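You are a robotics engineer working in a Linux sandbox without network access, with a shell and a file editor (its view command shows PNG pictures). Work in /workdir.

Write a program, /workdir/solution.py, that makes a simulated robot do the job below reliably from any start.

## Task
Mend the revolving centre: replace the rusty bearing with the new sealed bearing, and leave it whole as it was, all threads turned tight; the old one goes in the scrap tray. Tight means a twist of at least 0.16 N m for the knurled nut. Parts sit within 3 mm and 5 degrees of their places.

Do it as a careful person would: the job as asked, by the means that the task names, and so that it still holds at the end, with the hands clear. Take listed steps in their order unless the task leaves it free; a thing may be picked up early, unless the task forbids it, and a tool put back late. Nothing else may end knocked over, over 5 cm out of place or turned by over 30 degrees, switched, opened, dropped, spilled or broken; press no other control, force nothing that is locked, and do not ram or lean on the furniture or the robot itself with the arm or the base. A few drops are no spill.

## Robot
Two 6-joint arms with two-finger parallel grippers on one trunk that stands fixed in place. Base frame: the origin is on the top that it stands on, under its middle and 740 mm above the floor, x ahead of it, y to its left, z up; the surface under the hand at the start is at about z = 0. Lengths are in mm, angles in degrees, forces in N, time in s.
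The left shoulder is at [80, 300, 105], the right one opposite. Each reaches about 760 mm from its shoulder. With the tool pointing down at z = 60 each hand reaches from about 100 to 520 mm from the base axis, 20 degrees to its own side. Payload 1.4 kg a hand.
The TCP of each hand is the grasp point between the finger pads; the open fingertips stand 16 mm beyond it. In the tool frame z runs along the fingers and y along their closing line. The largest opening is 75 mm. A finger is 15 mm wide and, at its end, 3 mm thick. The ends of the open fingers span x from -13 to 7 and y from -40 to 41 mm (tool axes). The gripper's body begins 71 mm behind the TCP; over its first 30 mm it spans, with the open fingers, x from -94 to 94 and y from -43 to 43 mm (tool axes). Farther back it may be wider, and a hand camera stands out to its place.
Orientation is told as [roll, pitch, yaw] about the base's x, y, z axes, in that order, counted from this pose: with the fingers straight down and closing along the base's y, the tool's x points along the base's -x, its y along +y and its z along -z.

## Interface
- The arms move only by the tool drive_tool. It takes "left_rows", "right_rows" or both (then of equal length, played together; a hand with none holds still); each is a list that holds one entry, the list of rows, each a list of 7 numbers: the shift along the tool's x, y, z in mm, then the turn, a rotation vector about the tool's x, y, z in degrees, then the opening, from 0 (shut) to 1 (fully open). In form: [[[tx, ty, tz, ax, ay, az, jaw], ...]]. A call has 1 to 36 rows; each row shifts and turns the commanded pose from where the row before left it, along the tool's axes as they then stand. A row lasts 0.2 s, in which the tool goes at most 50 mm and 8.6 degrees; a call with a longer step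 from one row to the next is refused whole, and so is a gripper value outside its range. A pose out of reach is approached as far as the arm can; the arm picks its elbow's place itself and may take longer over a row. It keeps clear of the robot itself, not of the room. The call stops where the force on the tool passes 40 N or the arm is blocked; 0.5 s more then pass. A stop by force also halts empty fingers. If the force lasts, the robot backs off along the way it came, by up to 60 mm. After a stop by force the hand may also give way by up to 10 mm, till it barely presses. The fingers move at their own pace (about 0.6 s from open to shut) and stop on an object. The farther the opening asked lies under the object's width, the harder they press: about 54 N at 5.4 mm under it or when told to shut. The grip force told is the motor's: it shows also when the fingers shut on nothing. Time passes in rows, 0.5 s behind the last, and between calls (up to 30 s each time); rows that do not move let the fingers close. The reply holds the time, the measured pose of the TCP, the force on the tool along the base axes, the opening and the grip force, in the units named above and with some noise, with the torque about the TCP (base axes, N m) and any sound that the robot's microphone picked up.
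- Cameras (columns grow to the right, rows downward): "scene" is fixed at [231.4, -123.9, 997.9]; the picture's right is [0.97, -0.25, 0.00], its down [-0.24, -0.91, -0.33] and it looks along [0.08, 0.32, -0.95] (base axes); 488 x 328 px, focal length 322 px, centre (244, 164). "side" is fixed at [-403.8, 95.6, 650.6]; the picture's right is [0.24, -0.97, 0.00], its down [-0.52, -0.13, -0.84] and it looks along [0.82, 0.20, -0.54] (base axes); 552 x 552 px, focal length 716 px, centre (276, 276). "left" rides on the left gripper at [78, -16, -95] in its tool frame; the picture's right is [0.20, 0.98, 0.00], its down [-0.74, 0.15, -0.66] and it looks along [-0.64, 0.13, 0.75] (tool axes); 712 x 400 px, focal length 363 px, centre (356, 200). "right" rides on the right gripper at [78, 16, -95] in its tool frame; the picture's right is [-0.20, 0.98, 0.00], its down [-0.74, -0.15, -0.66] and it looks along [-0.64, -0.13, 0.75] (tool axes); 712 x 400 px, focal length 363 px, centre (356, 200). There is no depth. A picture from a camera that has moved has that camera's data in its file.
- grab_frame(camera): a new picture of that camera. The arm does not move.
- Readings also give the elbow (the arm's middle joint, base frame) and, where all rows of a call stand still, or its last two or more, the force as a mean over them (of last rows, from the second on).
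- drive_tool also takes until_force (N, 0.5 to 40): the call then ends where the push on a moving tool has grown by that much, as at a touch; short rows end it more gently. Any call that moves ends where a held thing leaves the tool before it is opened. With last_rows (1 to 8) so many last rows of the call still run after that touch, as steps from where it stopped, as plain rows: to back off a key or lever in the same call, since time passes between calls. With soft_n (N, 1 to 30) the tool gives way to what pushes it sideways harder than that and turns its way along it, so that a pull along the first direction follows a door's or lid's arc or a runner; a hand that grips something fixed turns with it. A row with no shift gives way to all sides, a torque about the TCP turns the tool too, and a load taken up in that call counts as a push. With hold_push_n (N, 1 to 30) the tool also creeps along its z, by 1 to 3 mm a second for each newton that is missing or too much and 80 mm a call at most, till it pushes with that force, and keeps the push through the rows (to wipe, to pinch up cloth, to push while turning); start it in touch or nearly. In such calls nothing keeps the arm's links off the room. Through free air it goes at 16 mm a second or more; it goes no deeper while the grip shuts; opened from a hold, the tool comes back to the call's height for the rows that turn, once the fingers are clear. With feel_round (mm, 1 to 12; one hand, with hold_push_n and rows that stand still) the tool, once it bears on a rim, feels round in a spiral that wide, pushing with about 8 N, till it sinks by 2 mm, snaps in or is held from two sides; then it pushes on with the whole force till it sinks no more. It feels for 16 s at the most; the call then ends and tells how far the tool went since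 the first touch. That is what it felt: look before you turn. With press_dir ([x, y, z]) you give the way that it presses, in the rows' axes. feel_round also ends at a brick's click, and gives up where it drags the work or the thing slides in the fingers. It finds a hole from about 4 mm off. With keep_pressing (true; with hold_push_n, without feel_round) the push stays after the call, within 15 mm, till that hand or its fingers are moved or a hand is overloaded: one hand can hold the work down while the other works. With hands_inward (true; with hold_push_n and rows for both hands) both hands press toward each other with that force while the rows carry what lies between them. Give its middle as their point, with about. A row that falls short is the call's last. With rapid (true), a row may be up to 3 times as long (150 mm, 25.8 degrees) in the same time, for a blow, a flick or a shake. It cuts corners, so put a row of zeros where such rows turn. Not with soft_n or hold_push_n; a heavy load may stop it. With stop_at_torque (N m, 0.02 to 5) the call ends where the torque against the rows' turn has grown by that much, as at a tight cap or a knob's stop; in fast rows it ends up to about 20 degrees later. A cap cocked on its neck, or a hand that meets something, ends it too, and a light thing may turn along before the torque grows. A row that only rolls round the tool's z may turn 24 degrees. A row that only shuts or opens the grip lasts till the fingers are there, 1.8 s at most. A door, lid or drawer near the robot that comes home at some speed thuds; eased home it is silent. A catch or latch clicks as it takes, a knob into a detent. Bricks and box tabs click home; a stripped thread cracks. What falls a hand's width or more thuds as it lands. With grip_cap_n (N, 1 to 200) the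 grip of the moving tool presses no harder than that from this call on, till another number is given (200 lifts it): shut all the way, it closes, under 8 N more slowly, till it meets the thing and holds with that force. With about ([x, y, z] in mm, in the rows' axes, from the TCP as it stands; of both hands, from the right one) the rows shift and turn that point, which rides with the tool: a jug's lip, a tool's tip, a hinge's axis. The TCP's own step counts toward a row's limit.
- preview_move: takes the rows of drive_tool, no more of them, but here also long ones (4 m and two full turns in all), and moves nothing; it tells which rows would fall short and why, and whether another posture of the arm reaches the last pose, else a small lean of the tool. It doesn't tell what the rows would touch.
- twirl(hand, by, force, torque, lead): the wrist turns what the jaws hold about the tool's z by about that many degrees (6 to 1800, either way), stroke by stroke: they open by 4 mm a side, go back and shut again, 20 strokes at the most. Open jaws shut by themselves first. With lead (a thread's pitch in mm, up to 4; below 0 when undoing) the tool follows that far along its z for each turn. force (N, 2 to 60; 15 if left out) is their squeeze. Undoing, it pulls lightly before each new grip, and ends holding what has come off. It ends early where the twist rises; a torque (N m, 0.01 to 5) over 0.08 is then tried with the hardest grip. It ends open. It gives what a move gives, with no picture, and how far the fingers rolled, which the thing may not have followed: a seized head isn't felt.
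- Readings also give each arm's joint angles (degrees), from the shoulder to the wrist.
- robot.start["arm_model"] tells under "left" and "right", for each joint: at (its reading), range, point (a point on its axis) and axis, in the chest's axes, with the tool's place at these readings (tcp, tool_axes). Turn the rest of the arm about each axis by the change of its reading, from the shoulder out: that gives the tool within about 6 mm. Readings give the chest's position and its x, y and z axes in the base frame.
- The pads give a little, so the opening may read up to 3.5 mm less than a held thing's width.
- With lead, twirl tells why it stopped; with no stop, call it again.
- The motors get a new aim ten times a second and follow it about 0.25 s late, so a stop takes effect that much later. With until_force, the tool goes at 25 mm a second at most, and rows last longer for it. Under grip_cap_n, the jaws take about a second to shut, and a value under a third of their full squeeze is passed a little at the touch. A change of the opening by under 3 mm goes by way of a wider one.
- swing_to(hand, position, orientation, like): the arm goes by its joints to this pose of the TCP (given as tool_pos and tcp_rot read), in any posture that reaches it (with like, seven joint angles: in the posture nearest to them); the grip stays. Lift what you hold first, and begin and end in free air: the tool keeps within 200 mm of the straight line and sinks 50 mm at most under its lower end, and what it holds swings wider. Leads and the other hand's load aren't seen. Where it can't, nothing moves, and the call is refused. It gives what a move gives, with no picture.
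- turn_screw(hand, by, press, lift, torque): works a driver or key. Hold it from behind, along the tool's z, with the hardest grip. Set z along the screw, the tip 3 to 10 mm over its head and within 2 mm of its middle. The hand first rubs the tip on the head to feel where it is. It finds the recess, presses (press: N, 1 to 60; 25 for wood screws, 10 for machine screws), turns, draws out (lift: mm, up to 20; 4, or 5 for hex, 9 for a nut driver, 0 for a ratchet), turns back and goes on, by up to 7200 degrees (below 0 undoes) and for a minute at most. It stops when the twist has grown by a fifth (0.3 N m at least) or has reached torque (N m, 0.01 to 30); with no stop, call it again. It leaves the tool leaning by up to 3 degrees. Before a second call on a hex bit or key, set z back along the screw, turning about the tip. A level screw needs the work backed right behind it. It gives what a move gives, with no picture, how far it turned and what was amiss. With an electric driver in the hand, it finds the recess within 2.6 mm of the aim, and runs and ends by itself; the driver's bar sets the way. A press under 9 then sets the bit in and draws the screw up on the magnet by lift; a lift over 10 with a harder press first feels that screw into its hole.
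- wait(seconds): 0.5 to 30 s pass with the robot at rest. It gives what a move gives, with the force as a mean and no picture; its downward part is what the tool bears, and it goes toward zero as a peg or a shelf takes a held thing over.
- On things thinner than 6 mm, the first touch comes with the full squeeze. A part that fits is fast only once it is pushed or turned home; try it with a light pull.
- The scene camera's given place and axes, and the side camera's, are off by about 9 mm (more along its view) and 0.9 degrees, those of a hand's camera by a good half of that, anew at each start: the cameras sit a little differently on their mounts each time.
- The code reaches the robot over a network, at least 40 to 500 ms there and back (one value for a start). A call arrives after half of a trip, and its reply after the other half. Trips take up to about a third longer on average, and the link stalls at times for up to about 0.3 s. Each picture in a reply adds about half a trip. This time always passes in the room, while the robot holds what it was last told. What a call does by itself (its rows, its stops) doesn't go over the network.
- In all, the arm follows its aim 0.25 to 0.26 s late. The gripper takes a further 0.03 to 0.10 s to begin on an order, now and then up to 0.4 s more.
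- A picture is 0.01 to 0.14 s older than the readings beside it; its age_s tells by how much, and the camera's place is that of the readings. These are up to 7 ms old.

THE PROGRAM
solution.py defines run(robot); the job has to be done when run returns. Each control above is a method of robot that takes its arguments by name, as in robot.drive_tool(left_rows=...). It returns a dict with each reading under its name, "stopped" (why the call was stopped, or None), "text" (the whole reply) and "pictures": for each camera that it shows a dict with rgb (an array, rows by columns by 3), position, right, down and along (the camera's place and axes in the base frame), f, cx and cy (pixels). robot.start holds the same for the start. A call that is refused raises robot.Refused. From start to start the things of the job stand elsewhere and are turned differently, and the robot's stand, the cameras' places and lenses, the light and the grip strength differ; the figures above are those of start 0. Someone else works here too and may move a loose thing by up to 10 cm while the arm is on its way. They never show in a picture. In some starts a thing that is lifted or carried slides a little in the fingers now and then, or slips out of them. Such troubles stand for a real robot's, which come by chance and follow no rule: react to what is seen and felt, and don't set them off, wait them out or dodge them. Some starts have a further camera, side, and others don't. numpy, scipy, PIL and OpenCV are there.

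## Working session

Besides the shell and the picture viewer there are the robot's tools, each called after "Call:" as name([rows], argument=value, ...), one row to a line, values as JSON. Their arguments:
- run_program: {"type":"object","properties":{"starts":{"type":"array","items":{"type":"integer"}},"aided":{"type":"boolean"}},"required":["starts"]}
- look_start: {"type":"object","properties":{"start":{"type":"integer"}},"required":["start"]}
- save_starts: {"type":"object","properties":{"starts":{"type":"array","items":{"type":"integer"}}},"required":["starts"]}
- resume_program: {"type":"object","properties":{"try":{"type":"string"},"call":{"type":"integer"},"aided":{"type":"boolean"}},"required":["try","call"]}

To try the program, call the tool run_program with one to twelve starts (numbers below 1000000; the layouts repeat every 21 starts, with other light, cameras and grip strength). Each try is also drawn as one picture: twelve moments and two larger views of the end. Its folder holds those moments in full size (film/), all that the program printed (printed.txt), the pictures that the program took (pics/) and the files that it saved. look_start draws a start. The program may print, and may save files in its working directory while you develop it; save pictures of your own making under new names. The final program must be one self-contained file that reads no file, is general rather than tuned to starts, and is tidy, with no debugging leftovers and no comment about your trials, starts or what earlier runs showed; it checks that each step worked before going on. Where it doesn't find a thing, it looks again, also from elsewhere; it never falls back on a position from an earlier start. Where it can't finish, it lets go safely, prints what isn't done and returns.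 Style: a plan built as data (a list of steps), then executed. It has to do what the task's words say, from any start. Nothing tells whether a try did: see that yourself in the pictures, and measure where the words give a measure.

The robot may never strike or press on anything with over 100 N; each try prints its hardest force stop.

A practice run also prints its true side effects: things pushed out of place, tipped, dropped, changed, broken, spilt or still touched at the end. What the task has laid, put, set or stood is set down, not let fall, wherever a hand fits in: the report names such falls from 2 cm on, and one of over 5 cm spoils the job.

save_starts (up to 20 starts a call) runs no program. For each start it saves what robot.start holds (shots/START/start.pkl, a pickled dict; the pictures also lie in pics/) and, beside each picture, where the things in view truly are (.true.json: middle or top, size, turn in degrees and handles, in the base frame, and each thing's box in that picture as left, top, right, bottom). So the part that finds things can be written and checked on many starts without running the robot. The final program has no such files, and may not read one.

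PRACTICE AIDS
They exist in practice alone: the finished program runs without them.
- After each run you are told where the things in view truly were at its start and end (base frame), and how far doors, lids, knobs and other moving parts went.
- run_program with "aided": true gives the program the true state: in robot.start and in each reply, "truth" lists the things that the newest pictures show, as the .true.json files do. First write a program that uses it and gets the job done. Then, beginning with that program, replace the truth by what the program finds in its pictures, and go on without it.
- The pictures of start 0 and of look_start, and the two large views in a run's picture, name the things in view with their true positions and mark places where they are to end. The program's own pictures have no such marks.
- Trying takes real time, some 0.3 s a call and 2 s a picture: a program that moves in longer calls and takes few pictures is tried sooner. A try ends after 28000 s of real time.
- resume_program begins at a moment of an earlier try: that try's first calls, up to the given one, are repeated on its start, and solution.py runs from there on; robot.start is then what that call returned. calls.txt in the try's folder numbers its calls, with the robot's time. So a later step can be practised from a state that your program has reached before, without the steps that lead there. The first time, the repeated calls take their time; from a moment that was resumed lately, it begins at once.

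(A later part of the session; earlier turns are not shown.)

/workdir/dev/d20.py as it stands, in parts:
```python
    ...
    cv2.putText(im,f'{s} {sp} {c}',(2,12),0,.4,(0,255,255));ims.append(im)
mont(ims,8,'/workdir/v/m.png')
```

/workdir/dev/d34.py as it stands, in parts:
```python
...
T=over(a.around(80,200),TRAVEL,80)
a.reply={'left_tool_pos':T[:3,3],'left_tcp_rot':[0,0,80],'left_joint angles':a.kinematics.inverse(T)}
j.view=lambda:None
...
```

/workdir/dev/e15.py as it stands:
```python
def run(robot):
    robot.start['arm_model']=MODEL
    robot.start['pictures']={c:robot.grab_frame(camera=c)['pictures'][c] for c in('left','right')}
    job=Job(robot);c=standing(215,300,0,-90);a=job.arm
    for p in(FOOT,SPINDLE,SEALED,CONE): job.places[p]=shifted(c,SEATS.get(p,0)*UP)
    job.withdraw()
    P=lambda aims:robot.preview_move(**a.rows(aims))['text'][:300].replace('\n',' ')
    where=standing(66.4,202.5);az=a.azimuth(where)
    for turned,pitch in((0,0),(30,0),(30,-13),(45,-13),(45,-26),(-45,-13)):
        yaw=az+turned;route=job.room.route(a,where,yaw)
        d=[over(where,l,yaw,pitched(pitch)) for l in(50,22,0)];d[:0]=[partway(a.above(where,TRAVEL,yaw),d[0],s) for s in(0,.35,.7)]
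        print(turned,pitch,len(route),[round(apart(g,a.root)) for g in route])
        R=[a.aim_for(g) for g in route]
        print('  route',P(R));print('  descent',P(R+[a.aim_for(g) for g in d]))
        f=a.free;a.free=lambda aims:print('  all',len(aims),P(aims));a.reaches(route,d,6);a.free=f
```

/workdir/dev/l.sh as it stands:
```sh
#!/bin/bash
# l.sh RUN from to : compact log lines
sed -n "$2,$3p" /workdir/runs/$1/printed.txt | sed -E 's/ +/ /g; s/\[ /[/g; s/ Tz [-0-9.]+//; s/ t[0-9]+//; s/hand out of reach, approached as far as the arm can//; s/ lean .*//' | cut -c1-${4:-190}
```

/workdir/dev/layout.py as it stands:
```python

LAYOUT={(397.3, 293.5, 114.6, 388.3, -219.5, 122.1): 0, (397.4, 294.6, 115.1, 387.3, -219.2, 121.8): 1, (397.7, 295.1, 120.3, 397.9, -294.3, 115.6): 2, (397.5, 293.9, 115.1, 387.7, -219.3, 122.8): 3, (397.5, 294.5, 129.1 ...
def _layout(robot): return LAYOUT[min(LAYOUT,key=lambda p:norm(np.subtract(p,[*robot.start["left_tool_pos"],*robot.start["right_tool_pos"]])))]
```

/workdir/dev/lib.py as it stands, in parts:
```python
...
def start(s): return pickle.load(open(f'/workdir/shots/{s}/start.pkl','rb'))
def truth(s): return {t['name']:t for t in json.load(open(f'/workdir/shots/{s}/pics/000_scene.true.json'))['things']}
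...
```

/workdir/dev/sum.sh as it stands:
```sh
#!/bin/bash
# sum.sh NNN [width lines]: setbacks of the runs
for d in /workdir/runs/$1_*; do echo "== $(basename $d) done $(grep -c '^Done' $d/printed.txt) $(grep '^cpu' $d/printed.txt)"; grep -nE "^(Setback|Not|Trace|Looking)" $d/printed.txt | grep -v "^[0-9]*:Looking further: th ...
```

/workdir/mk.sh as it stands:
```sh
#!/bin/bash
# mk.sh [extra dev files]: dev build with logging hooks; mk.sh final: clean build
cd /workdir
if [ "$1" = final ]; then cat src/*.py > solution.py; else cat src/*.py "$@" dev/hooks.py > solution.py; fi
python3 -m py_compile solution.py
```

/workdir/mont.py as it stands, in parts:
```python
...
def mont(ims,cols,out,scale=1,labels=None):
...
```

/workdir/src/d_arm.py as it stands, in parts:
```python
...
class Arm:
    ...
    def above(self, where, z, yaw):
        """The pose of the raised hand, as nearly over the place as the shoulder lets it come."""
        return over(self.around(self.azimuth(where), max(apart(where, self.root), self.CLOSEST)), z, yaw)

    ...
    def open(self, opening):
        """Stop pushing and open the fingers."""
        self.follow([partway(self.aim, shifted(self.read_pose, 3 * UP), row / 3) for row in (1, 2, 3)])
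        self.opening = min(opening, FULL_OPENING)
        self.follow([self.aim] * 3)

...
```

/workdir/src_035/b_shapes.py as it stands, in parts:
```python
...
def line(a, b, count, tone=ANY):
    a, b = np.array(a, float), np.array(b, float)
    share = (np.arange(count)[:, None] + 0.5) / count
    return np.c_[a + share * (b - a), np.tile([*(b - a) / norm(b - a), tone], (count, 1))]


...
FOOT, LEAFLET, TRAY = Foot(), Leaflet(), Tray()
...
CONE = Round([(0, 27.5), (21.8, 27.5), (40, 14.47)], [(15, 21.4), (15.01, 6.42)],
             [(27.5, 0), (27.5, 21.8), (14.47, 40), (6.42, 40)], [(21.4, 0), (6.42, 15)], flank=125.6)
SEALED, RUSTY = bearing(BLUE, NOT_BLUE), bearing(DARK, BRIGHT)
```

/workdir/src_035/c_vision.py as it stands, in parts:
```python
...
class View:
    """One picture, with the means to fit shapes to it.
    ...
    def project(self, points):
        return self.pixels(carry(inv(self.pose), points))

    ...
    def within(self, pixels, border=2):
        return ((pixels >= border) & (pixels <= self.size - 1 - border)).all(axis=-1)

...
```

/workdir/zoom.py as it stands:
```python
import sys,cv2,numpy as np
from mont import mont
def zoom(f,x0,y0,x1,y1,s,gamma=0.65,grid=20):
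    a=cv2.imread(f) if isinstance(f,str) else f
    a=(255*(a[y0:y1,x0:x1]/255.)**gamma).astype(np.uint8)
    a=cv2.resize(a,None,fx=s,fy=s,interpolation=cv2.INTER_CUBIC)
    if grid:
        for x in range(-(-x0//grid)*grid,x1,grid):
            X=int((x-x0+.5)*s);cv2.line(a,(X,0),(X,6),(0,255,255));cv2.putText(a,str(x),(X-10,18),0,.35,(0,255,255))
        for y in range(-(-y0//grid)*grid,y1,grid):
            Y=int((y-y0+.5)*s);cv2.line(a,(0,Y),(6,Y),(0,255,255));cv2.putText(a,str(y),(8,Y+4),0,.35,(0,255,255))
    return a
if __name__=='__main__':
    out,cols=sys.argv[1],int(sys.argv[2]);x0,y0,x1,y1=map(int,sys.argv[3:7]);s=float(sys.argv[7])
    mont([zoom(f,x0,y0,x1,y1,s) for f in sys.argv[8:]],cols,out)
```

```bash
cd /workdir; grep -v "^$" runs/038_start117/printed.txt | cut -c1-330
```

```text
      TRUE cone head [215.0, 300.0, 79.0] 0 -90.0
      TRUE knurled nut [59.0, 214.0, 8.0] 0 -162.0
      TRUE rusty bearing [269.0, 550.0, 12.0] 0 -42.0
      TRUE scrap tray [265.0, 548.0, 15.0] 0 -60.0
      TRUE leaflet [484.0, 408.0, 133.0] 0 -94.0
      TRUE red tape gun [189.0, -906.0, 29.0] 0 10.0
  c3 t979 l travel<withdraw 18 [ 91.7 487.3 149.7] [-0.3  1.5 80.3] F [-0.1 -2.  -2.8] Tz -0.01 w 74.9 0.0 
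0 0 11 [189, 161, 133, 118, 118, 118, 118, 118, 118, 118, 118]
  route every row is in reach
  descent left hand would fall short: row 15, 16, 17 (row 15: the arm would meet the robot's body; short by 27.0 mm and 0.0 degrees; no clear posture reaches the last pose from here)
  all 28 left hand would fall short: row 10, 11, 12, 13, 14, 15, 16, 17, 18, 19, 20, 21, 22, 23, 24, 25, 26, 27, 28 (row 10: the arm would meet the robot's body; short by 27.0 mm and 0.0 degrees; no clear posture reaches the last pose from here; it does with the tool turned by [30.0, 3.0, 0.0] degrees about 
30 0 11 [189, 161, 133, 118, 118, 118, 118, 118, 118, 118, 118]
  route every row is in reach
  descent left hand would fall short: row 16, 17 (row 16: the arm would meet the robot's body; short by 29.0 mm and 0.0 degrees; no clear posture reaches the last pose from here)
  all 28 left hand would fall short: row 11, 12, 13, 15, 17, 19, 21, 22, 23, 24, 25, 26, 27, 28 (row 11: the arm would meet the robot's body; short by 29.0 mm and 0.0 degrees; no clear posture reaches the last pose from here)
30 -13 11 [189, 161, 133, 118, 118, 118, 118, 118, 118, 118, 118]
  route every row is in reach
  descent left hand would fall short: row 16, 17 (row 16: the arm would meet the robot's body; short by 29.0 mm and 0.0 degrees; no clear posture reaches the last pose from here; it does with the tool turned by [3.0, 15.0, 2.0] degrees about the base axes)
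  all 28 left hand would fall short: row 11, 12, 13, 15, 17, 18, 19, 20, 21, 22, 23, 24, 25, 26, 27, 28 (row 11: the arm would meet the robot's body; short by 29.0 mm and 0.0 degrees; no clear posture reaches the last pose from here; it does with the tool turned by [5.0, 29.0, 5.0] degrees about the base axe
45 -13 11 [189, 161, 133, 118, 118, 118, 118, 118, 118, 118, 118]
  route every row is in reach
  descent left hand would fall short: row 16, 17 (row 16: the arm would meet the robot's body; short by 31.0 mm and 0.0 degrees; no clear posture reaches the last pose from here; it does with the tool turned by [-2.0, 30.0, 4.0] degrees about the base axes)
  all 28 left hand would fall short: row 10, 11, 12, 13, 14, 15, 17, 18, 19, 20, 21, 22, 23, 24, 25, 26, 27, 28 (row 10: the arm would meet the robot's body; short by 3.0 mm and 0.0 degrees; no clear posture reaches the last pose from here)
45 -26 11 [189, 161, 133, 118, 118, 118, 118, 118, 118, 118, 118]
  route every row is in reach
  descent left hand would fall short: row 15, 16, 17 (row 15: the arm would meet the robot's body; short by 4.0 mm and 1.0 degrees; no clear posture reaches the last pose from here; it does with the tool turned by [-1.0, 14.0, 4.0] degrees about the base axes)
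  all 28 left hand would fall short: row 10, 11, 12, 13, 14, 15, 16, 17, 18, 19, 20, 21, 22, 23, 24, 25, 26, 27, 28 (row 10: the arm would meet the robot's body; short by 6.0 mm and 2.0 degrees; no clear posture reaches the last pose from here; it does with the tool turned by [-2.0, 29.0, 9.0] degrees about 
-45 -13 11 [189, 161, 133, 118, 118, 118, 118, 118, 118, 118, 118]
  route every row is in reach
  descent left hand would fall short: row 15, 16, 17 (row 15: the arm would meet the robot's body; short by 5.0 mm and 1.0 degrees; no clear posture reaches the last pose from here)
  all 28 left hand would fall short: row 10, 11, 12, 13, 14, 15, 16, 17, 18, 19, 20, 21, 22, 23, 24, 25, 26, 27, 28 (row 10: the arm would meet the robot's body; short by 6.0 mm and 1.0 degrees; no clear posture reaches the last pose from here)
cpu 4 views 2
```

```bash
cd /workdir
python3 - <<'E'
import re
p='dev/odd.py';s=open(p).read()
s=re.sub(r'ODD=\{.*\}','ODD={0:(_tip,CONE,80),1:(_tip,CONE,80),4:(_tip,CONE,78),5:(_put,SEALED,None,140,40),11:(_put,CONE,FOOT,0,72),12:(_put,SEALED,FOOT,10,78)}',s)
open(p,'w').write(s)
E
./mk.sh dev/layout.py dev/odd.py; grep -h "^scenario" runs/028_*/printed.txt | tr '\n' ' '; dev/sum.sh 028 70 3
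```

```text
scenario 0 scenario 1 scenario 2 scenario 4 scenario 9 scenario 11 scenario 12 scenario 14 == 028_start63 done 11 cpu 196 views 90
== 028_start64 done 11 cpu 212 views 90
1 580: put the nut on i: the part catches on the spindle.
== 028_start65 done 5 cpu 239 views 44
6 297: dev _put: there is no room for the hand.
1 338:Not done: dev _put; dev _forget; fit the sealed bearing; put the c
== 028_start66 done 11 cpu 160 views 90
1 404: put the cone hea: the part isn't where it was.
== 028_start67 done 11 cpu 275 views 94
2 401: put the cone hea: the part isn't where it was.
== 028_start71 done 11 cpu 128 views 80
== 028_start72 done 11 cpu 211 views 87
== 028_start73 done 11 cpu 115 views 79
== 028_start74 done 8 cpu 2088 views 68
1 325: dev _forget: the arm falls short.
1 345: fit the sealed b: the held thing left the tool; the commanded pos
1 438: put the cone hea: the arm falls short.
== 028_start75 done 5 cpu 379 views 54
1 252: put the rusty be: the held thing left the tool; the commanded pos
6 358: dev _put: there is no room for the hand.
1 394:Not done: dev _put; dev _forget; fit the sealed bearing; put the c
== 028_start76 done 11 cpu 164 views 85
1 295: fit the sealed b: the part isn't where it was.
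== 028_start77 done 11 cpu 226 views 86
2 348: fit the sealed b: the held thing left the tool; the commanded pos
```

```bash
cd /workdir && sed -i 's/,11:(_put,CONE,FOOT,0,72),12:(_put,SEALED,FOOT,10,78)/,14:(_put,SEALED,FOOT,60,45)/' dev/odd.py && ./mk.sh dev/layout.py dev/odd.py && grep -n "^ODD" solution.py
```

```text
1574:ODD={0:(_tip,CONE,80),1:(_tip,CONE,80),4:(_tip,CONE,78),5:(_put,SEALED,None,140,40),14:(_put,SEALED,FOOT,60,45)}
```

Call:
run_program(starts=[147,148,151,152,161,150,155,160,159,158], aided=true)

```text
start 147: the program ran to its end; ended at 1080 s after 473 calls; force stops 0; side effects: none; picture: runs/039_start147/film.png
truly, at the start (base frame, mm): sealed bearing middle [240.0, 224.0, 8.0], turned 142.0 degrees; cone head middle [293.0, 131.0, 79.0], turned -135.0 degrees; knurled nut middle [293.0, 131.0, 108.0], turned -135.0 degrees; scrap top [401.0, 318.0, 4.0], turned -132.0 degrees; scrap tray middle [401.0, 318.0, 15.0], turned -132.0 degrees; leaflet middle [518.0, 10.0, 133.0], turned -147.0 degrees
truly, at the end (base frame, mm): sealed bearing middle [293.0, 131.0, 66.0], turned 29.0 degrees; cone head middle [293.0, 131.0, 79.0], turned -111.0 degrees; knurled nut middle [293.0, 131.0, 114.0], turned -171.0 degrees; rusty bearing middle [408.0, 315.0, 12.0], turned -96.0 degrees; scrap top [401.0, 318.0, 4.0], turned -132.0 degrees; scrap tray middle [401.0, 318.0, 15.0], turned -132.0 degrees

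start 148: the program ran to its end; ended at 1292 s after 537 calls; force stops 0; side effects: none; picture: runs/039_start148/film.png
truly, at the start (base frame, mm): sealed bearing middle [229.0, 244.0, 8.0], turned 72.0 degrees; cone head middle [364.0, 202.0, 79.0], turned -135.0 degrees; knurled nut middle [364.0, 202.0, 108.0], turned -135.0 degrees; scrap top [460.0, 441.0, 4.0], turned -143.0 degrees; scrap tray middle [460.0, 441.0, 15.0], turned -143.0 degrees; leaflet middle [609.0, 56.0, 133.0], turned -148.0 degrees
truly, at the end (base frame, mm): sealed bearing middle [364.0, 202.0, 66.0], turned 61.0 degrees; cone head middle [364.0, 202.0, 79.0], turned 29.0 degrees; knurled nut middle [364.0, 202.0, 114.0], turned -121.0 degrees; rusty bearing middle [463.0, 449.0, 12.0], turned -97.0 degrees; scrap top [460.0, 441.0, 4.0], turned -143.0 degrees; scrap tray middle [460.0, 441.0, 15.0], turned -143.0 degrees

start 151: the program ran to its end; ended at 1137 s after 445 calls; force stops 0; side effects: none; picture: runs/039_start151/film.png
truly, at the start (base frame, mm): sealed bearing middle [215.0, 98.0, 8.0], turned 103.0 degrees; cone head middle [265.0, 250.0, 79.0], turned -90.0 degrees; knurled nut middle [265.0, 250.0, 108.0], turned -90.0 degrees; scrap top [188.0, 511.0, 4.0], turned -115.0 degrees; leaflet middle [521.0, 117.0, 133.0], turned -84.0 degrees; scrap tray middle [188.0, 511.0, 15.0], turned -115.0 degrees
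truly, at the end (base frame, mm): sealed bearing middle [265.0, 250.0, 66.0], turned 140.0 degrees; cone head middle [265.0, 250.0, 79.0], turned 154.0 degrees; knurled nut middle [265.0, 250.0, 115.0], turned -92.0 degrees; rusty bearing middle [187.0, 517.0, 12.0], turned -22.0 degrees; scrap top [183.0, 514.0, 4.0], turned -115.0 degrees; scrap tray middle [183.0, 514.0, 15.0], turned -115.0 degrees

start 152: the program ran to its end; ended at 953 s after 407 calls; force stops 0; side effects: none; picture: runs/039_start152/film.png
truly, at the start (base frame, mm): sealed bearing middle [256.0, 93.0, 8.0], turned 35.0 degrees; cone head middle [265.0, 200.0, 79.0], turned -90.0 degrees; knurled nut middle [265.0, 200.0, 108.0], turned -90.0 degrees; scrap top [292.0, 488.0, 4.0], turned -102.0 degrees; scrap tray middle [292.0, 488.0, 15.0], turned -102.0 degrees; leaflet middle [528.0, 126.0, 133.0], turned -72.0 degrees
truly, at the end (base frame, mm): sealed bearing middle [265.0, 200.0, 66.0], turned 76.0 degrees; cone head middle [265.0, 200.0, 79.0], turned -99.0 degrees; knurled nut middle [265.0, 200.0, 114.0], turned -123.0 degrees; rusty bearing middle [296.0, 490.0, 12.0], turned -24.0 degrees; scrap top [292.0, 488.0, 4.0], turned -102.0 degrees; scrap tray middle [292.0, 488.0, 15.0], turned -102.0 degrees

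start 161: the program ran to its end; ended at 1108 s after 640 calls; force stops 0; side effects: none; picture: runs/039_start161/film.png
truly, at the start (base frame, mm): sealed bearing middle [335.0, 0.0, 8.0], turned -134.0 degrees; cone head middle [265.0, 250.0, 79.0], turned -90.0 degrees; knurled nut middle [265.0, 250.0, 108.0], turned -90.0 degrees; scrap top [288.0, 488.0, 4.0], turned -72.0 degrees; leaflet middle [518.0, 157.0, 133.0], turned -80.0 degrees; scrap tray middle [288.0, 488.0, 15.0], turned -72.0 degrees
truly, at the end (base frame, mm): sealed bearing middle [265.0, 250.0, 66.0], turned 151.0 degrees; cone head middle [265.0, 250.0, 79.0], turned -91.0 degrees; knurled nut middle [265.0, 250.0, 114.0], turned -111.0 degrees; rusty bearing middle [293.0, 490.0, 12.0], turned -39.0 degrees; scrap top [288.0, 488.0, 4.0], turned -72.0 degrees; scrap tray middle [288.0, 488.0, 15.0], turned -72.0 degrees

start 150: the program ran to its end; ended at 1365 s after 653 calls; force stops 0; side effects: none; picture: runs/039_start150/film.png
truly, at the start (base frame, mm): sealed bearing middle [123.0, -179.0, 8.0], turned 45.0 degrees; cone head middle [265.0, 50.0, 79.0], turned -90.0 degrees; knurled nut middle [265.0, 50.0, 108.0], turned -90.0 degrees; scrap top [261.0, 283.0, 4.0], turned -59.0 degrees; scrap tray middle [261.0, 283.0, 15.0], turned -59.0 degrees; leaflet middle [515.0, -34.0, 133.0], turned -100.0 degrees
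truly, at the end (base frame, mm): sealed bearing middle [265.0, 50.0, 66.0], turned -125.0 degrees; cone head middle [265.0, 50.0, 79.0], turned -90.0 degrees; knurled nut middle [265.0, 50.0, 108.0], turned 180.0 degrees; rusty bearing middle [267.0, 287.0, 12.0], turned -45.0 degrees; scrap top [261.0, 283.0, 4.0], turned -59.0 degrees; scrap tray middle [261.0, 283.0, 15.0], turned -59.0 degrees

start 155: the program ran to its end; ended at 1113 s after 534 calls; force stops 0; side effects: none; picture: runs/039_start155/film.png
truly, at the start (base frame, mm): sealed bearing middle [87.0, 52.0, 8.0], turned -157.0 degrees; cone head middle [265.0, 250.0, 79.0], turned -90.0 degrees; knurled nut middle [265.0, 250.0, 108.0], turned -90.0 degrees; scrap top [151.0, 469.0, 4.0], turned -78.0 degrees; leaflet middle [553.0, 243.0, 133.0], turned -87.0 degrees; scrap tray middle [151.0, 469.0, 15.0], turned -78.0 degrees
truly, at the end (base frame, mm): sealed bearing middle [265.0, 250.0, 66.0], turned -171.0 degrees; cone head middle [265.0, 250.0, 79.0], turned -90.0 degrees; knurled nut middle [265.0, 250.0, 108.0], turned 50.0 degrees; rusty bearing middle [155.0, 471.0, 12.0], turned -14.0 degrees; scrap top [151.0, 469.0, 4.0], turned -78.0 degrees; scrap tray middle [151.0, 469.0, 15.0], turned -78.0 degrees

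start 160: the program ran to its end; ended at 1149 s after 517 calls; force stops 0; side effects: none; picture: runs/039_start160/film.png
truly, at the start (base frame, mm): sealed bearing middle [196.0, 122.0, 8.0], turned -56.0 degrees; cone head middle [293.0, 131.0, 79.0], turned -135.0 degrees; knurled nut middle [293.0, 131.0, 108.0], turned -135.0 degrees; scrap top [534.0, 289.0, 4.0], turned -140.0 degrees; scrap tray middle [534.0, 289.0, 15.0], turned -140.0 degrees; leaflet middle [547.0, -21.0, 133.0], turned -147.0 degrees
truly, at the end (base frame, mm): sealed bearing middle [294.0, 131.0, 66.0], turned 31.0 degrees; cone head middle [293.0, 131.0, 79.0], turned -135.0 degrees; knurled nut middle [293.0, 131.0, 108.0], turned 16.0 degrees; rusty bearing middle [538.0, 291.0, 12.0], turned -149.0 degrees; scrap top [534.0, 289.0, 4.0], turned -140.0 degrees

start 159: the program ran to its end; ended at 1194 s after 664 calls; force stops 0; side effects: none; picture: runs/039_start159/film.png
truly, at the start (base frame, mm): sealed bearing middle [149.0, 217.0, 8.0], turned 159.0 degrees; cone head middle [215.0, 300.0, 79.0], turned -90.0 degrees; knurled nut middle [215.0, 300.0, 108.0], turned -90.0 degrees; scrap top [267.0, 547.0, 4.0], turned -60.0 degrees; leaflet middle [485.0, 408.0, 133.0], turned -94.0 degrees; scrap tray middle [267.0, 547.0, 15.0], turned -60.0 degrees
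truly, at the end (base frame, mm): sealed bearing middle [215.0, 300.0, 66.0], turned -161.0 degrees; cone head middle [215.0, 300.0, 79.0], turned -88.0 degrees; knurled nut middle [215.0, 300.0, 108.0], turned 66.0 degrees; rusty bearing middle [270.0, 548.0, 12.0], turned -42.0 degrees; scrap top [267.0, 547.0, 4.0], turned -60.0 degrees; scrap tray middle [267.0, 547.0, 15.0], turned -60.0 degrees; leaflet middle [485.0, 408.0, 133.0], turned -94.0 degrees; red tape gun middle [189.0, -906.0, 29.0], turned 10.0 degrees

start 158: the program ran to its end; ended at 1298 s after 898 calls; force stops 0; side effects: none; picture: runs/039_start158/film.png
truly, at the start (base frame, mm): sealed bearing middle [170.0, 200.0, 8.0], turned 52.0 degrees; cone head middle [265.0, 250.0, 79.0], turned -90.0 degrees; knurled nut middle [265.0, 250.0, 108.0], turned -90.0 degrees; scrap top [152.0, 483.0, 4.0], turned -94.0 degrees; leaflet middle [566.0, 256.0, 133.0], turned -84.0 degrees; scrap tray middle [152.0, 483.0, 15.0], turned -94.0 degrees
truly, at the end (base frame, mm): sealed bearing middle [265.0, 250.0, 66.0], turned 55.0 degrees; cone head middle [265.0, 250.0, 79.0], turned -90.0 degrees; knurled nut middle [265.0, 250.0, 108.0], turned 53.0 degrees; rusty bearing middle [154.0, 481.0, 12.0], turned -11.0 degrees; scrap top [152.0, 483.0, 4.0], turned -94.0 degrees; scrap tray middle [152.0, 483.0, 15.0], turned -94.0 degrees
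```

```bash
cd /workdir; dev/sum.sh 039 110 8
```

```text
== 039_start147 done 11 cpu 210 views 98
1 571: put the nut on i: the part isn't where it was.
1 633: put the nut on i: the part catches on the spindle.
== 039_start148 done 11 cpu 260 views 109
3 11: find the revolvi: the arm was blocked; the commanded pose is now the measured one.
1 503: put the cone hea: the part isn't where it was.
== 039_start150 done 10 cpu 161 views 101
1 411: put the cone hea: the held thing left the tool; the commanded pose is now the measured one.
1 489: put the nut on i: the part isn't where it was.
== 039_start151 done 11 cpu 223 views 90
1 479: put the cone hea: the part isn't where it was.
== 039_start152 done 11 cpu 159 views 73
== 039_start155 done 10 cpu 135 views 83
1 294: fit the sealed b: the part isn't where it was.
== 039_start158 done 10 cpu 248 views 92
1 293: fit the sealed b: the part isn't where it was.
== 039_start159 done 10 cpu 212 views 86
== 039_start160 done 10 cpu 137 views 82
3 10: find the revolvi: the arm was blocked; the commanded pose is now the measured one.
== 039_start161 done 11 cpu 289 views 83
1 342: fit the sealed b: the part isn't where it was.
```

```bash
cd /workdir && dev/l.sh 039_start148 1 22 260; echo; dev/l.sh 039_start160 1 20 260; echo; dev/l.sh 033_start127 1 10 200; grep -c "was blocked" runs/03[13]_*/printed.txt runs/029_*/printed.txt | grep -v ":0"
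```

```text
scenario 1
 fit#0 v3 leaflet LEAFLET 0.72 g [0. -0.1 -1.3 0.3] 
 leaflet v3 (0.72 [609.5 60.1 0. ]@-149)
 tray v3 (0.75 [465. 441. 0.]@36)
 candidates v3 SEALED ((0.50 [235.2 247.8 0. ]@-65) (0.27 [809.8 757. 0. ]@0) (0.22 [358.1 202. 0. ]@-9))
 c1 l rise<travel 4 [397.6 293.6 143.7] [-0.5 -1.5 0. ] F [-0.3 1. -2.3] w 74.9 0.1 
 c2 l rise<travel 1 [396.5 294.2 155.4] [-0.5 -3.3 0.1] F [0.5 0.4 -2.1] w 74.9 0.1 
 c3 l travel<withdraw 22 [94.8 492.7 154. ] [0.4 0.7 80.1] F [0.3 -2.4 -2.5] w 74.9 0.1 
 c4 r rise<travel 3 [386.6 -219. 145.7] [0.9 -1.6 0.6] F [0.2 -0.3 -1.9] w 74.9 0.1 
 c5 r travel<withdraw 24 [307. -340.9 152.4] [-0.1 1.1 -20.4] F [-3.1 -0.6 -0.6] w 74.9 0.1 {'stopped': 'stopped in row 10 (right hand): the arm was blocked; the commanded pose is now the measured one', 'stops so far': '1'}
Setback in 'find the revolving centre': stopped in row 10 (right hand): the arm was blocked; the commanded pose is now the measured one.
 fit#1 v4 leaflet LEAFLET 0.72 g [0. -0.1 -1.3 0.3] 
 leaflet v4 (0.72 [609.5 60.1 0. ]@-149)
 tray v4 (0.75 [465. 441. 0.]@36)
 candidates v4 SEALED ((0.50 [235.2 247.8 0. ]@-65) (0.27 [809.8 757. 0. ]@0) (0.22 [358.1 202. 0. ]@-9))
 c6 l travel<withdraw 5 [94.7 492.7 154.2] [0.5 0.7 80.2] F [0.5 -0.7 -0.2] w 74.9 0.0 {'stops so far': '1'}
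 c7 r travel<withdraw 18 [287.8 -357.2 154.8] [-0.4 0.7 -24.8] F [-2.3 -1. -1. ] w 74.9 0.1 {'stopped': 'stopped in row 5 (right hand): the arm was blocked; the commanded pose is now the measured one', 'stops so far': '2'}
Setback in 'find the revolving centre': stopped in row 5 (right hand): the arm was blocked; the commanded pose is now the measured one.
 fit#2 v5 leaflet LEAFLET 0.72 g [0. -0.1 -1.3 0.3] 
 leaflet v5 (0.72 [609.5 60.1 0. ]@-149)
 tray v5 (0.75 [465. 441. 0.]@36)
 candidates v5 SEALED ((0.50 [235.2 247.8 0. ]@-65) (0.27 [809.8 757. 0. ]@0) (0.22 [358.1 202. 0. ]@-9))

 fit#0 v3 leaflet LEAFLET 0.66 g [0.5 0.5 -1.5 -0.7] 
 leaflet v3 (0.66 [530.9 -11.5 0. ]@-147)
 tray v3 (0.41 [522. 297. 0.]@42)
 candidates v3 SEALED ((0.87 [185.3 130. 0. ]@-24) (0.23 [293.5 145.8 0. ]@-1) (0.23 [291.8 147.3 0. ]@-14))
 c1 l rise<travel 4 [398.4 293.9 144.6] [-0.5 -1.7 0.2] F [0.4 -1.4 -2.3] w 75.0 0.0 
 c2 l rise<travel 1 [396.6 294.1 156.2] [-0.5 -3.6 0.2] F [0.2 0.2 -1.4] w 75.0 0.1 
 c3 l travel<withdraw 22 [94.5 492.8 153.9] [0.5 0.7 79.4] F [0.4 -3.8 -2. ] w 75.0 0.1 
 c4 r rise<travel 3 [388.1 -220.3 145. ] [0.7 -1.5 0.3] F [-0.3 -0.9 -2.3] w 75.0 0.0 
 c5 r travel<withdraw 24 [306.4 -342.4 152.6] [-0.4 1.5 -20.5] F [-2.8 -0.4 -1.8] w 75.0 0.0 {'stopped': 'stopped in row 10 (right hand): the arm was blocked; the commanded pose is now the measured one', 'stops so far': '1'}
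Setback in 'find the revolving centre': stopped in row 10 (right hand): the arm was blocked; the commanded pose is now the measured one.
 fit#1 v4 leaflet LEAFLET 0.66 g [0.5 0.5 -1.5 -0.7] 
 leaflet v4 (0.66 [530.9 -11.5 0. ]@-147)
 tray v4 (0.41 [522. 297. 0.]@42)
 candidates v4 SEALED ((0.87 [185.3 130. 0. ]@-24) (0.23 [293.5 145.8 0. ]@-1) (0.23 [291.8 147.3 0. ]@-14))
 c6 l travel<withdraw 5 [94.9 492.6 154.2] [0.5 0.7 79.2] F [0. 0.1 -0.7] w 75.0 0.1 {'stops so far': '1'}
 c7 r travel<withdraw 18 [286.3 -359.7 156. ] [-0.5 0.9 -25.3] F [-2.3 -1.4 0.5] w 75.0 0.1 {'stopped': 'stopped in row 5 (right hand): the arm was blocked; the commanded pose is now the measured one', 'stops so far': '2'}
Setback in 'find the revolving centre': stopped in row 5 (right hand): the arm was blocked; the commanded pose is now the measured one.
 fit#2 v5 leaflet LEAFLET 0.66 g [0.5 0.5 -1.5 -0.7] 
 leaflet v5 (0.66 [530.9 -11.5 0. ]@-147)
 tray v5 (0.41 [522. 297. 0.]@42)

 fit#0 v3 leaflet LEAFLET 0.67 g [0.3 -0.1 0.5 0.5] 
 leaflet v3 (0.67 [619.4 36.9 0. ]@-148)
 tray v3 (0.72 [465. 426. 0.]@36)
 candidates v3 SEALED ((0.85 [234.4 222.2 0. ]@-13) (0.17 [412.4 -2.5 0. ]@26) (0.14 [342.1 142.9 0. ]@0))
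 c1 l rise<travel 4 [398.7 293.8 144.9] [-0.5 -1.9 0. ] F [0.4 -0.3 -2.6] w 74.9 0.0 
 c2 l rise<travel 1 [399.1 293.9 154. ] [-0.5 -2.8 0.1] F [1.1 0.9 -1. ] w 74.9 0.0 
 c3 l travel<withdraw 26 [93.3 490.8 154. ] [0.4 0.5 80.4] F [-0.5 -2.8 -1.8] w 74.9 0.0 
 c4 r rise<travel 3 [387.9 -219.4 145.4] [0.9 -1.2 0.5] F [0.1 0.4 -2.4] w 74.9 0.0 
 c5 r travel<withdraw 28 [93.1 -491.6 152.6] [-0.7 0.6 -80.4] F [0.2 3.3 -3.3] w 74.9 0.0 
 TRUE sealed bearing [229.0, 244.0, 8.0] 0 72.0
```

View /workdir/runs/039_start160/film.png

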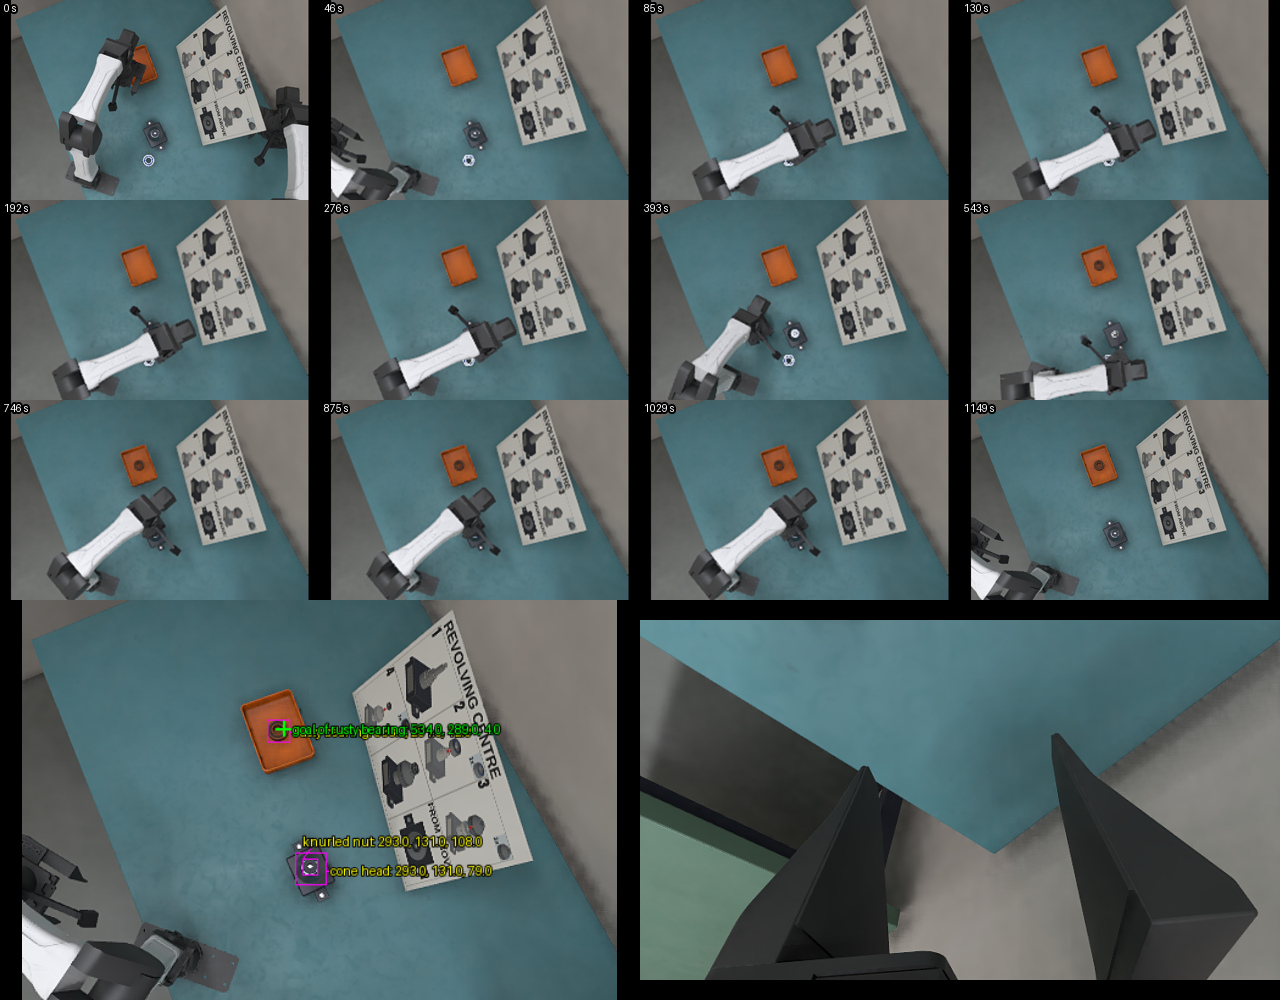

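```bash
cd /workdir && grep -h "was blocked" runs/039_start1{48,60}/printed.txt | grep "^  c" | cut -c1-140; cd dev && cat > d35.py <<'E'
from lib import *
ims=[]
for s,c in((0,'right'),(13,'right'),(0,'side'),(1,'side'),(7,'side'),(13,'side'),(21,'side'),(22,'side'),(28,'side'),(34,'side'),(0,'scene'),(7,'scene'),(21,'scene')):
    P=start(s)['pictures']
    if c not in P or len(ims)==9: continue
    v=View(P[c]);im=np.ascontiguousarray(P[c]['rgb'][...,::-1])
    pts=v.project([(390,-372,0),(390,-372,300)])
    if c!='right' and not v.within(pts,-30).any(): continue
    cv2.line(im,*[tuple(map(int,p)) for p in pts],(0,0,255),1);cv2.putText(im,f'{s} {c}',(3,14),0,.5,(0,255,255))
    ims.append(zoom(im,0,0,*im.shape[1::-1],min(520/im.shape[1],400/im.shape[0]),.8,0))
mont(ims,3,'/workdir/v/m.png')
for s in range(21): print(s,start(s)['left_tool_pos'],start(s)['right_tool_pos'],[t['yaw'] for n,t in truth(s).items() if n=='cone head'])
E
python3 d35.py
```

```text
  c5 t14 r travel<withdraw 24 [ 307.  -340.9  152.4] [ -0.1   1.1 -20.4] F [-3.1 -0.6 -0.6] Tz 0.05 w 74.9 0.1 {'stopped': 'stopped in row 1
  c7 t21 r travel<withdraw 18 [ 287.8 -357.2  154.8] [ -0.4   0.7 -24.8] F [-2.3 -1.  -1. ] Tz 0.0 w 74.9 0.1 {'stopped': 'stopped in row 5 
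  c9 t27 r travel<withdraw 18 [ 249.8 -391.   153.9] [ -0.4   0.9 -34.9] F [-1.6 -0.5 -0.6] Tz -0.01 w 74.9 0.2 {'stopped': 'stopped in row 
  c5 t14 r travel<withdraw 24 [ 306.4 -342.4  152.6] [ -0.4   1.5 -20.5] F [-2.8 -0.4 -1.8] Tz 0.03 w 75.0 0.0 {'stopped': 'stopped in row 1
  c7 t20 r travel<withdraw 18 [ 286.3 -359.7  156. ] [ -0.5   0.9 -25.3] F [-2.3 -1.4  0.5] Tz 0.01 w 75.0 0.1 {'stopped': 'stopped in row 5
  c9 t25 r travel<withdraw 18 [ 274.6 -368.4  154.3] [ -0.6   1.  -28.1] F [-2.5  0.6 -1.2] Tz 0.03 w 75.0 0.1 {'stopped': 'stopped in row 4
0 [397.3, 293.5, 114.6] [388.3, -219.5, 122.1] [-135.0]
1 [397.4, 294.6, 115.1] [387.3, -219.2, 121.8] [-135.0]
2 [397.7, 295.1, 120.3] [397.9, -294.3, 115.6] [-90.0]
3 [397.5, 293.9, 115.1] [387.7, -219.3, 122.8] [-90.0]
4 [397.5, 294.5, 129.1] [398.4, -293.8, 124.6] [-90.0]
5 [305.8, 294.5, 122.9] [397.7, -294.4, 122.2] [-90.0]
6 [397.5, 294.2, 128.9] [398.1, -294.3, 123.0] [-90.0]
7 [398.0, 294.2, 114.4] [387.3, -219.8, 122.3] [-135.0]
8 [398.0, 294.5, 124.5] [397.7, -295.0, 118.6] [-90.0]
9 [305.6, 295.2, 130.7] [397.7, -295.3, 122.0] [-90.0]
10 [398.6, 293.8, 128.5] [397.5, -294.3, 122.8] [-90.0]
11 [398.4, 294.2, 124.8] [397.6, -294.9, 118.5] [-90.0]
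12 [388.0, 220.2, 144.1] [398.6, -294.8, 121.9] [-90.0]
13 [398.1, 294.1, 117.4] [388.7, -220.2, 125.1] [-135.0]
14 [388.0, 220.3, 129.0] [398.2, -294.7, 122.5] [-90.0]
15 [396.9, 294.3, 107.9] [299.3, -242.8, 125.6] [-135.0]
16 [397.4, 294.4, 115.8] [398.2, -294.9, 123.1] [-90.0]
17 [397.9, 294.4, 129.0] [397.2, -294.5, 122.7] [-90.0]
18 [397.9, 294.7, 124.7] [397.7, -294.4, 118.2] [-90.0]
19 [397.1, 294.6, 124.6] [397.3, -293.9, 118.6] [-90.0]
20 [397.9, 295.3, 115.4] [397.9, -294.6, 122.3] [-90.0]
```

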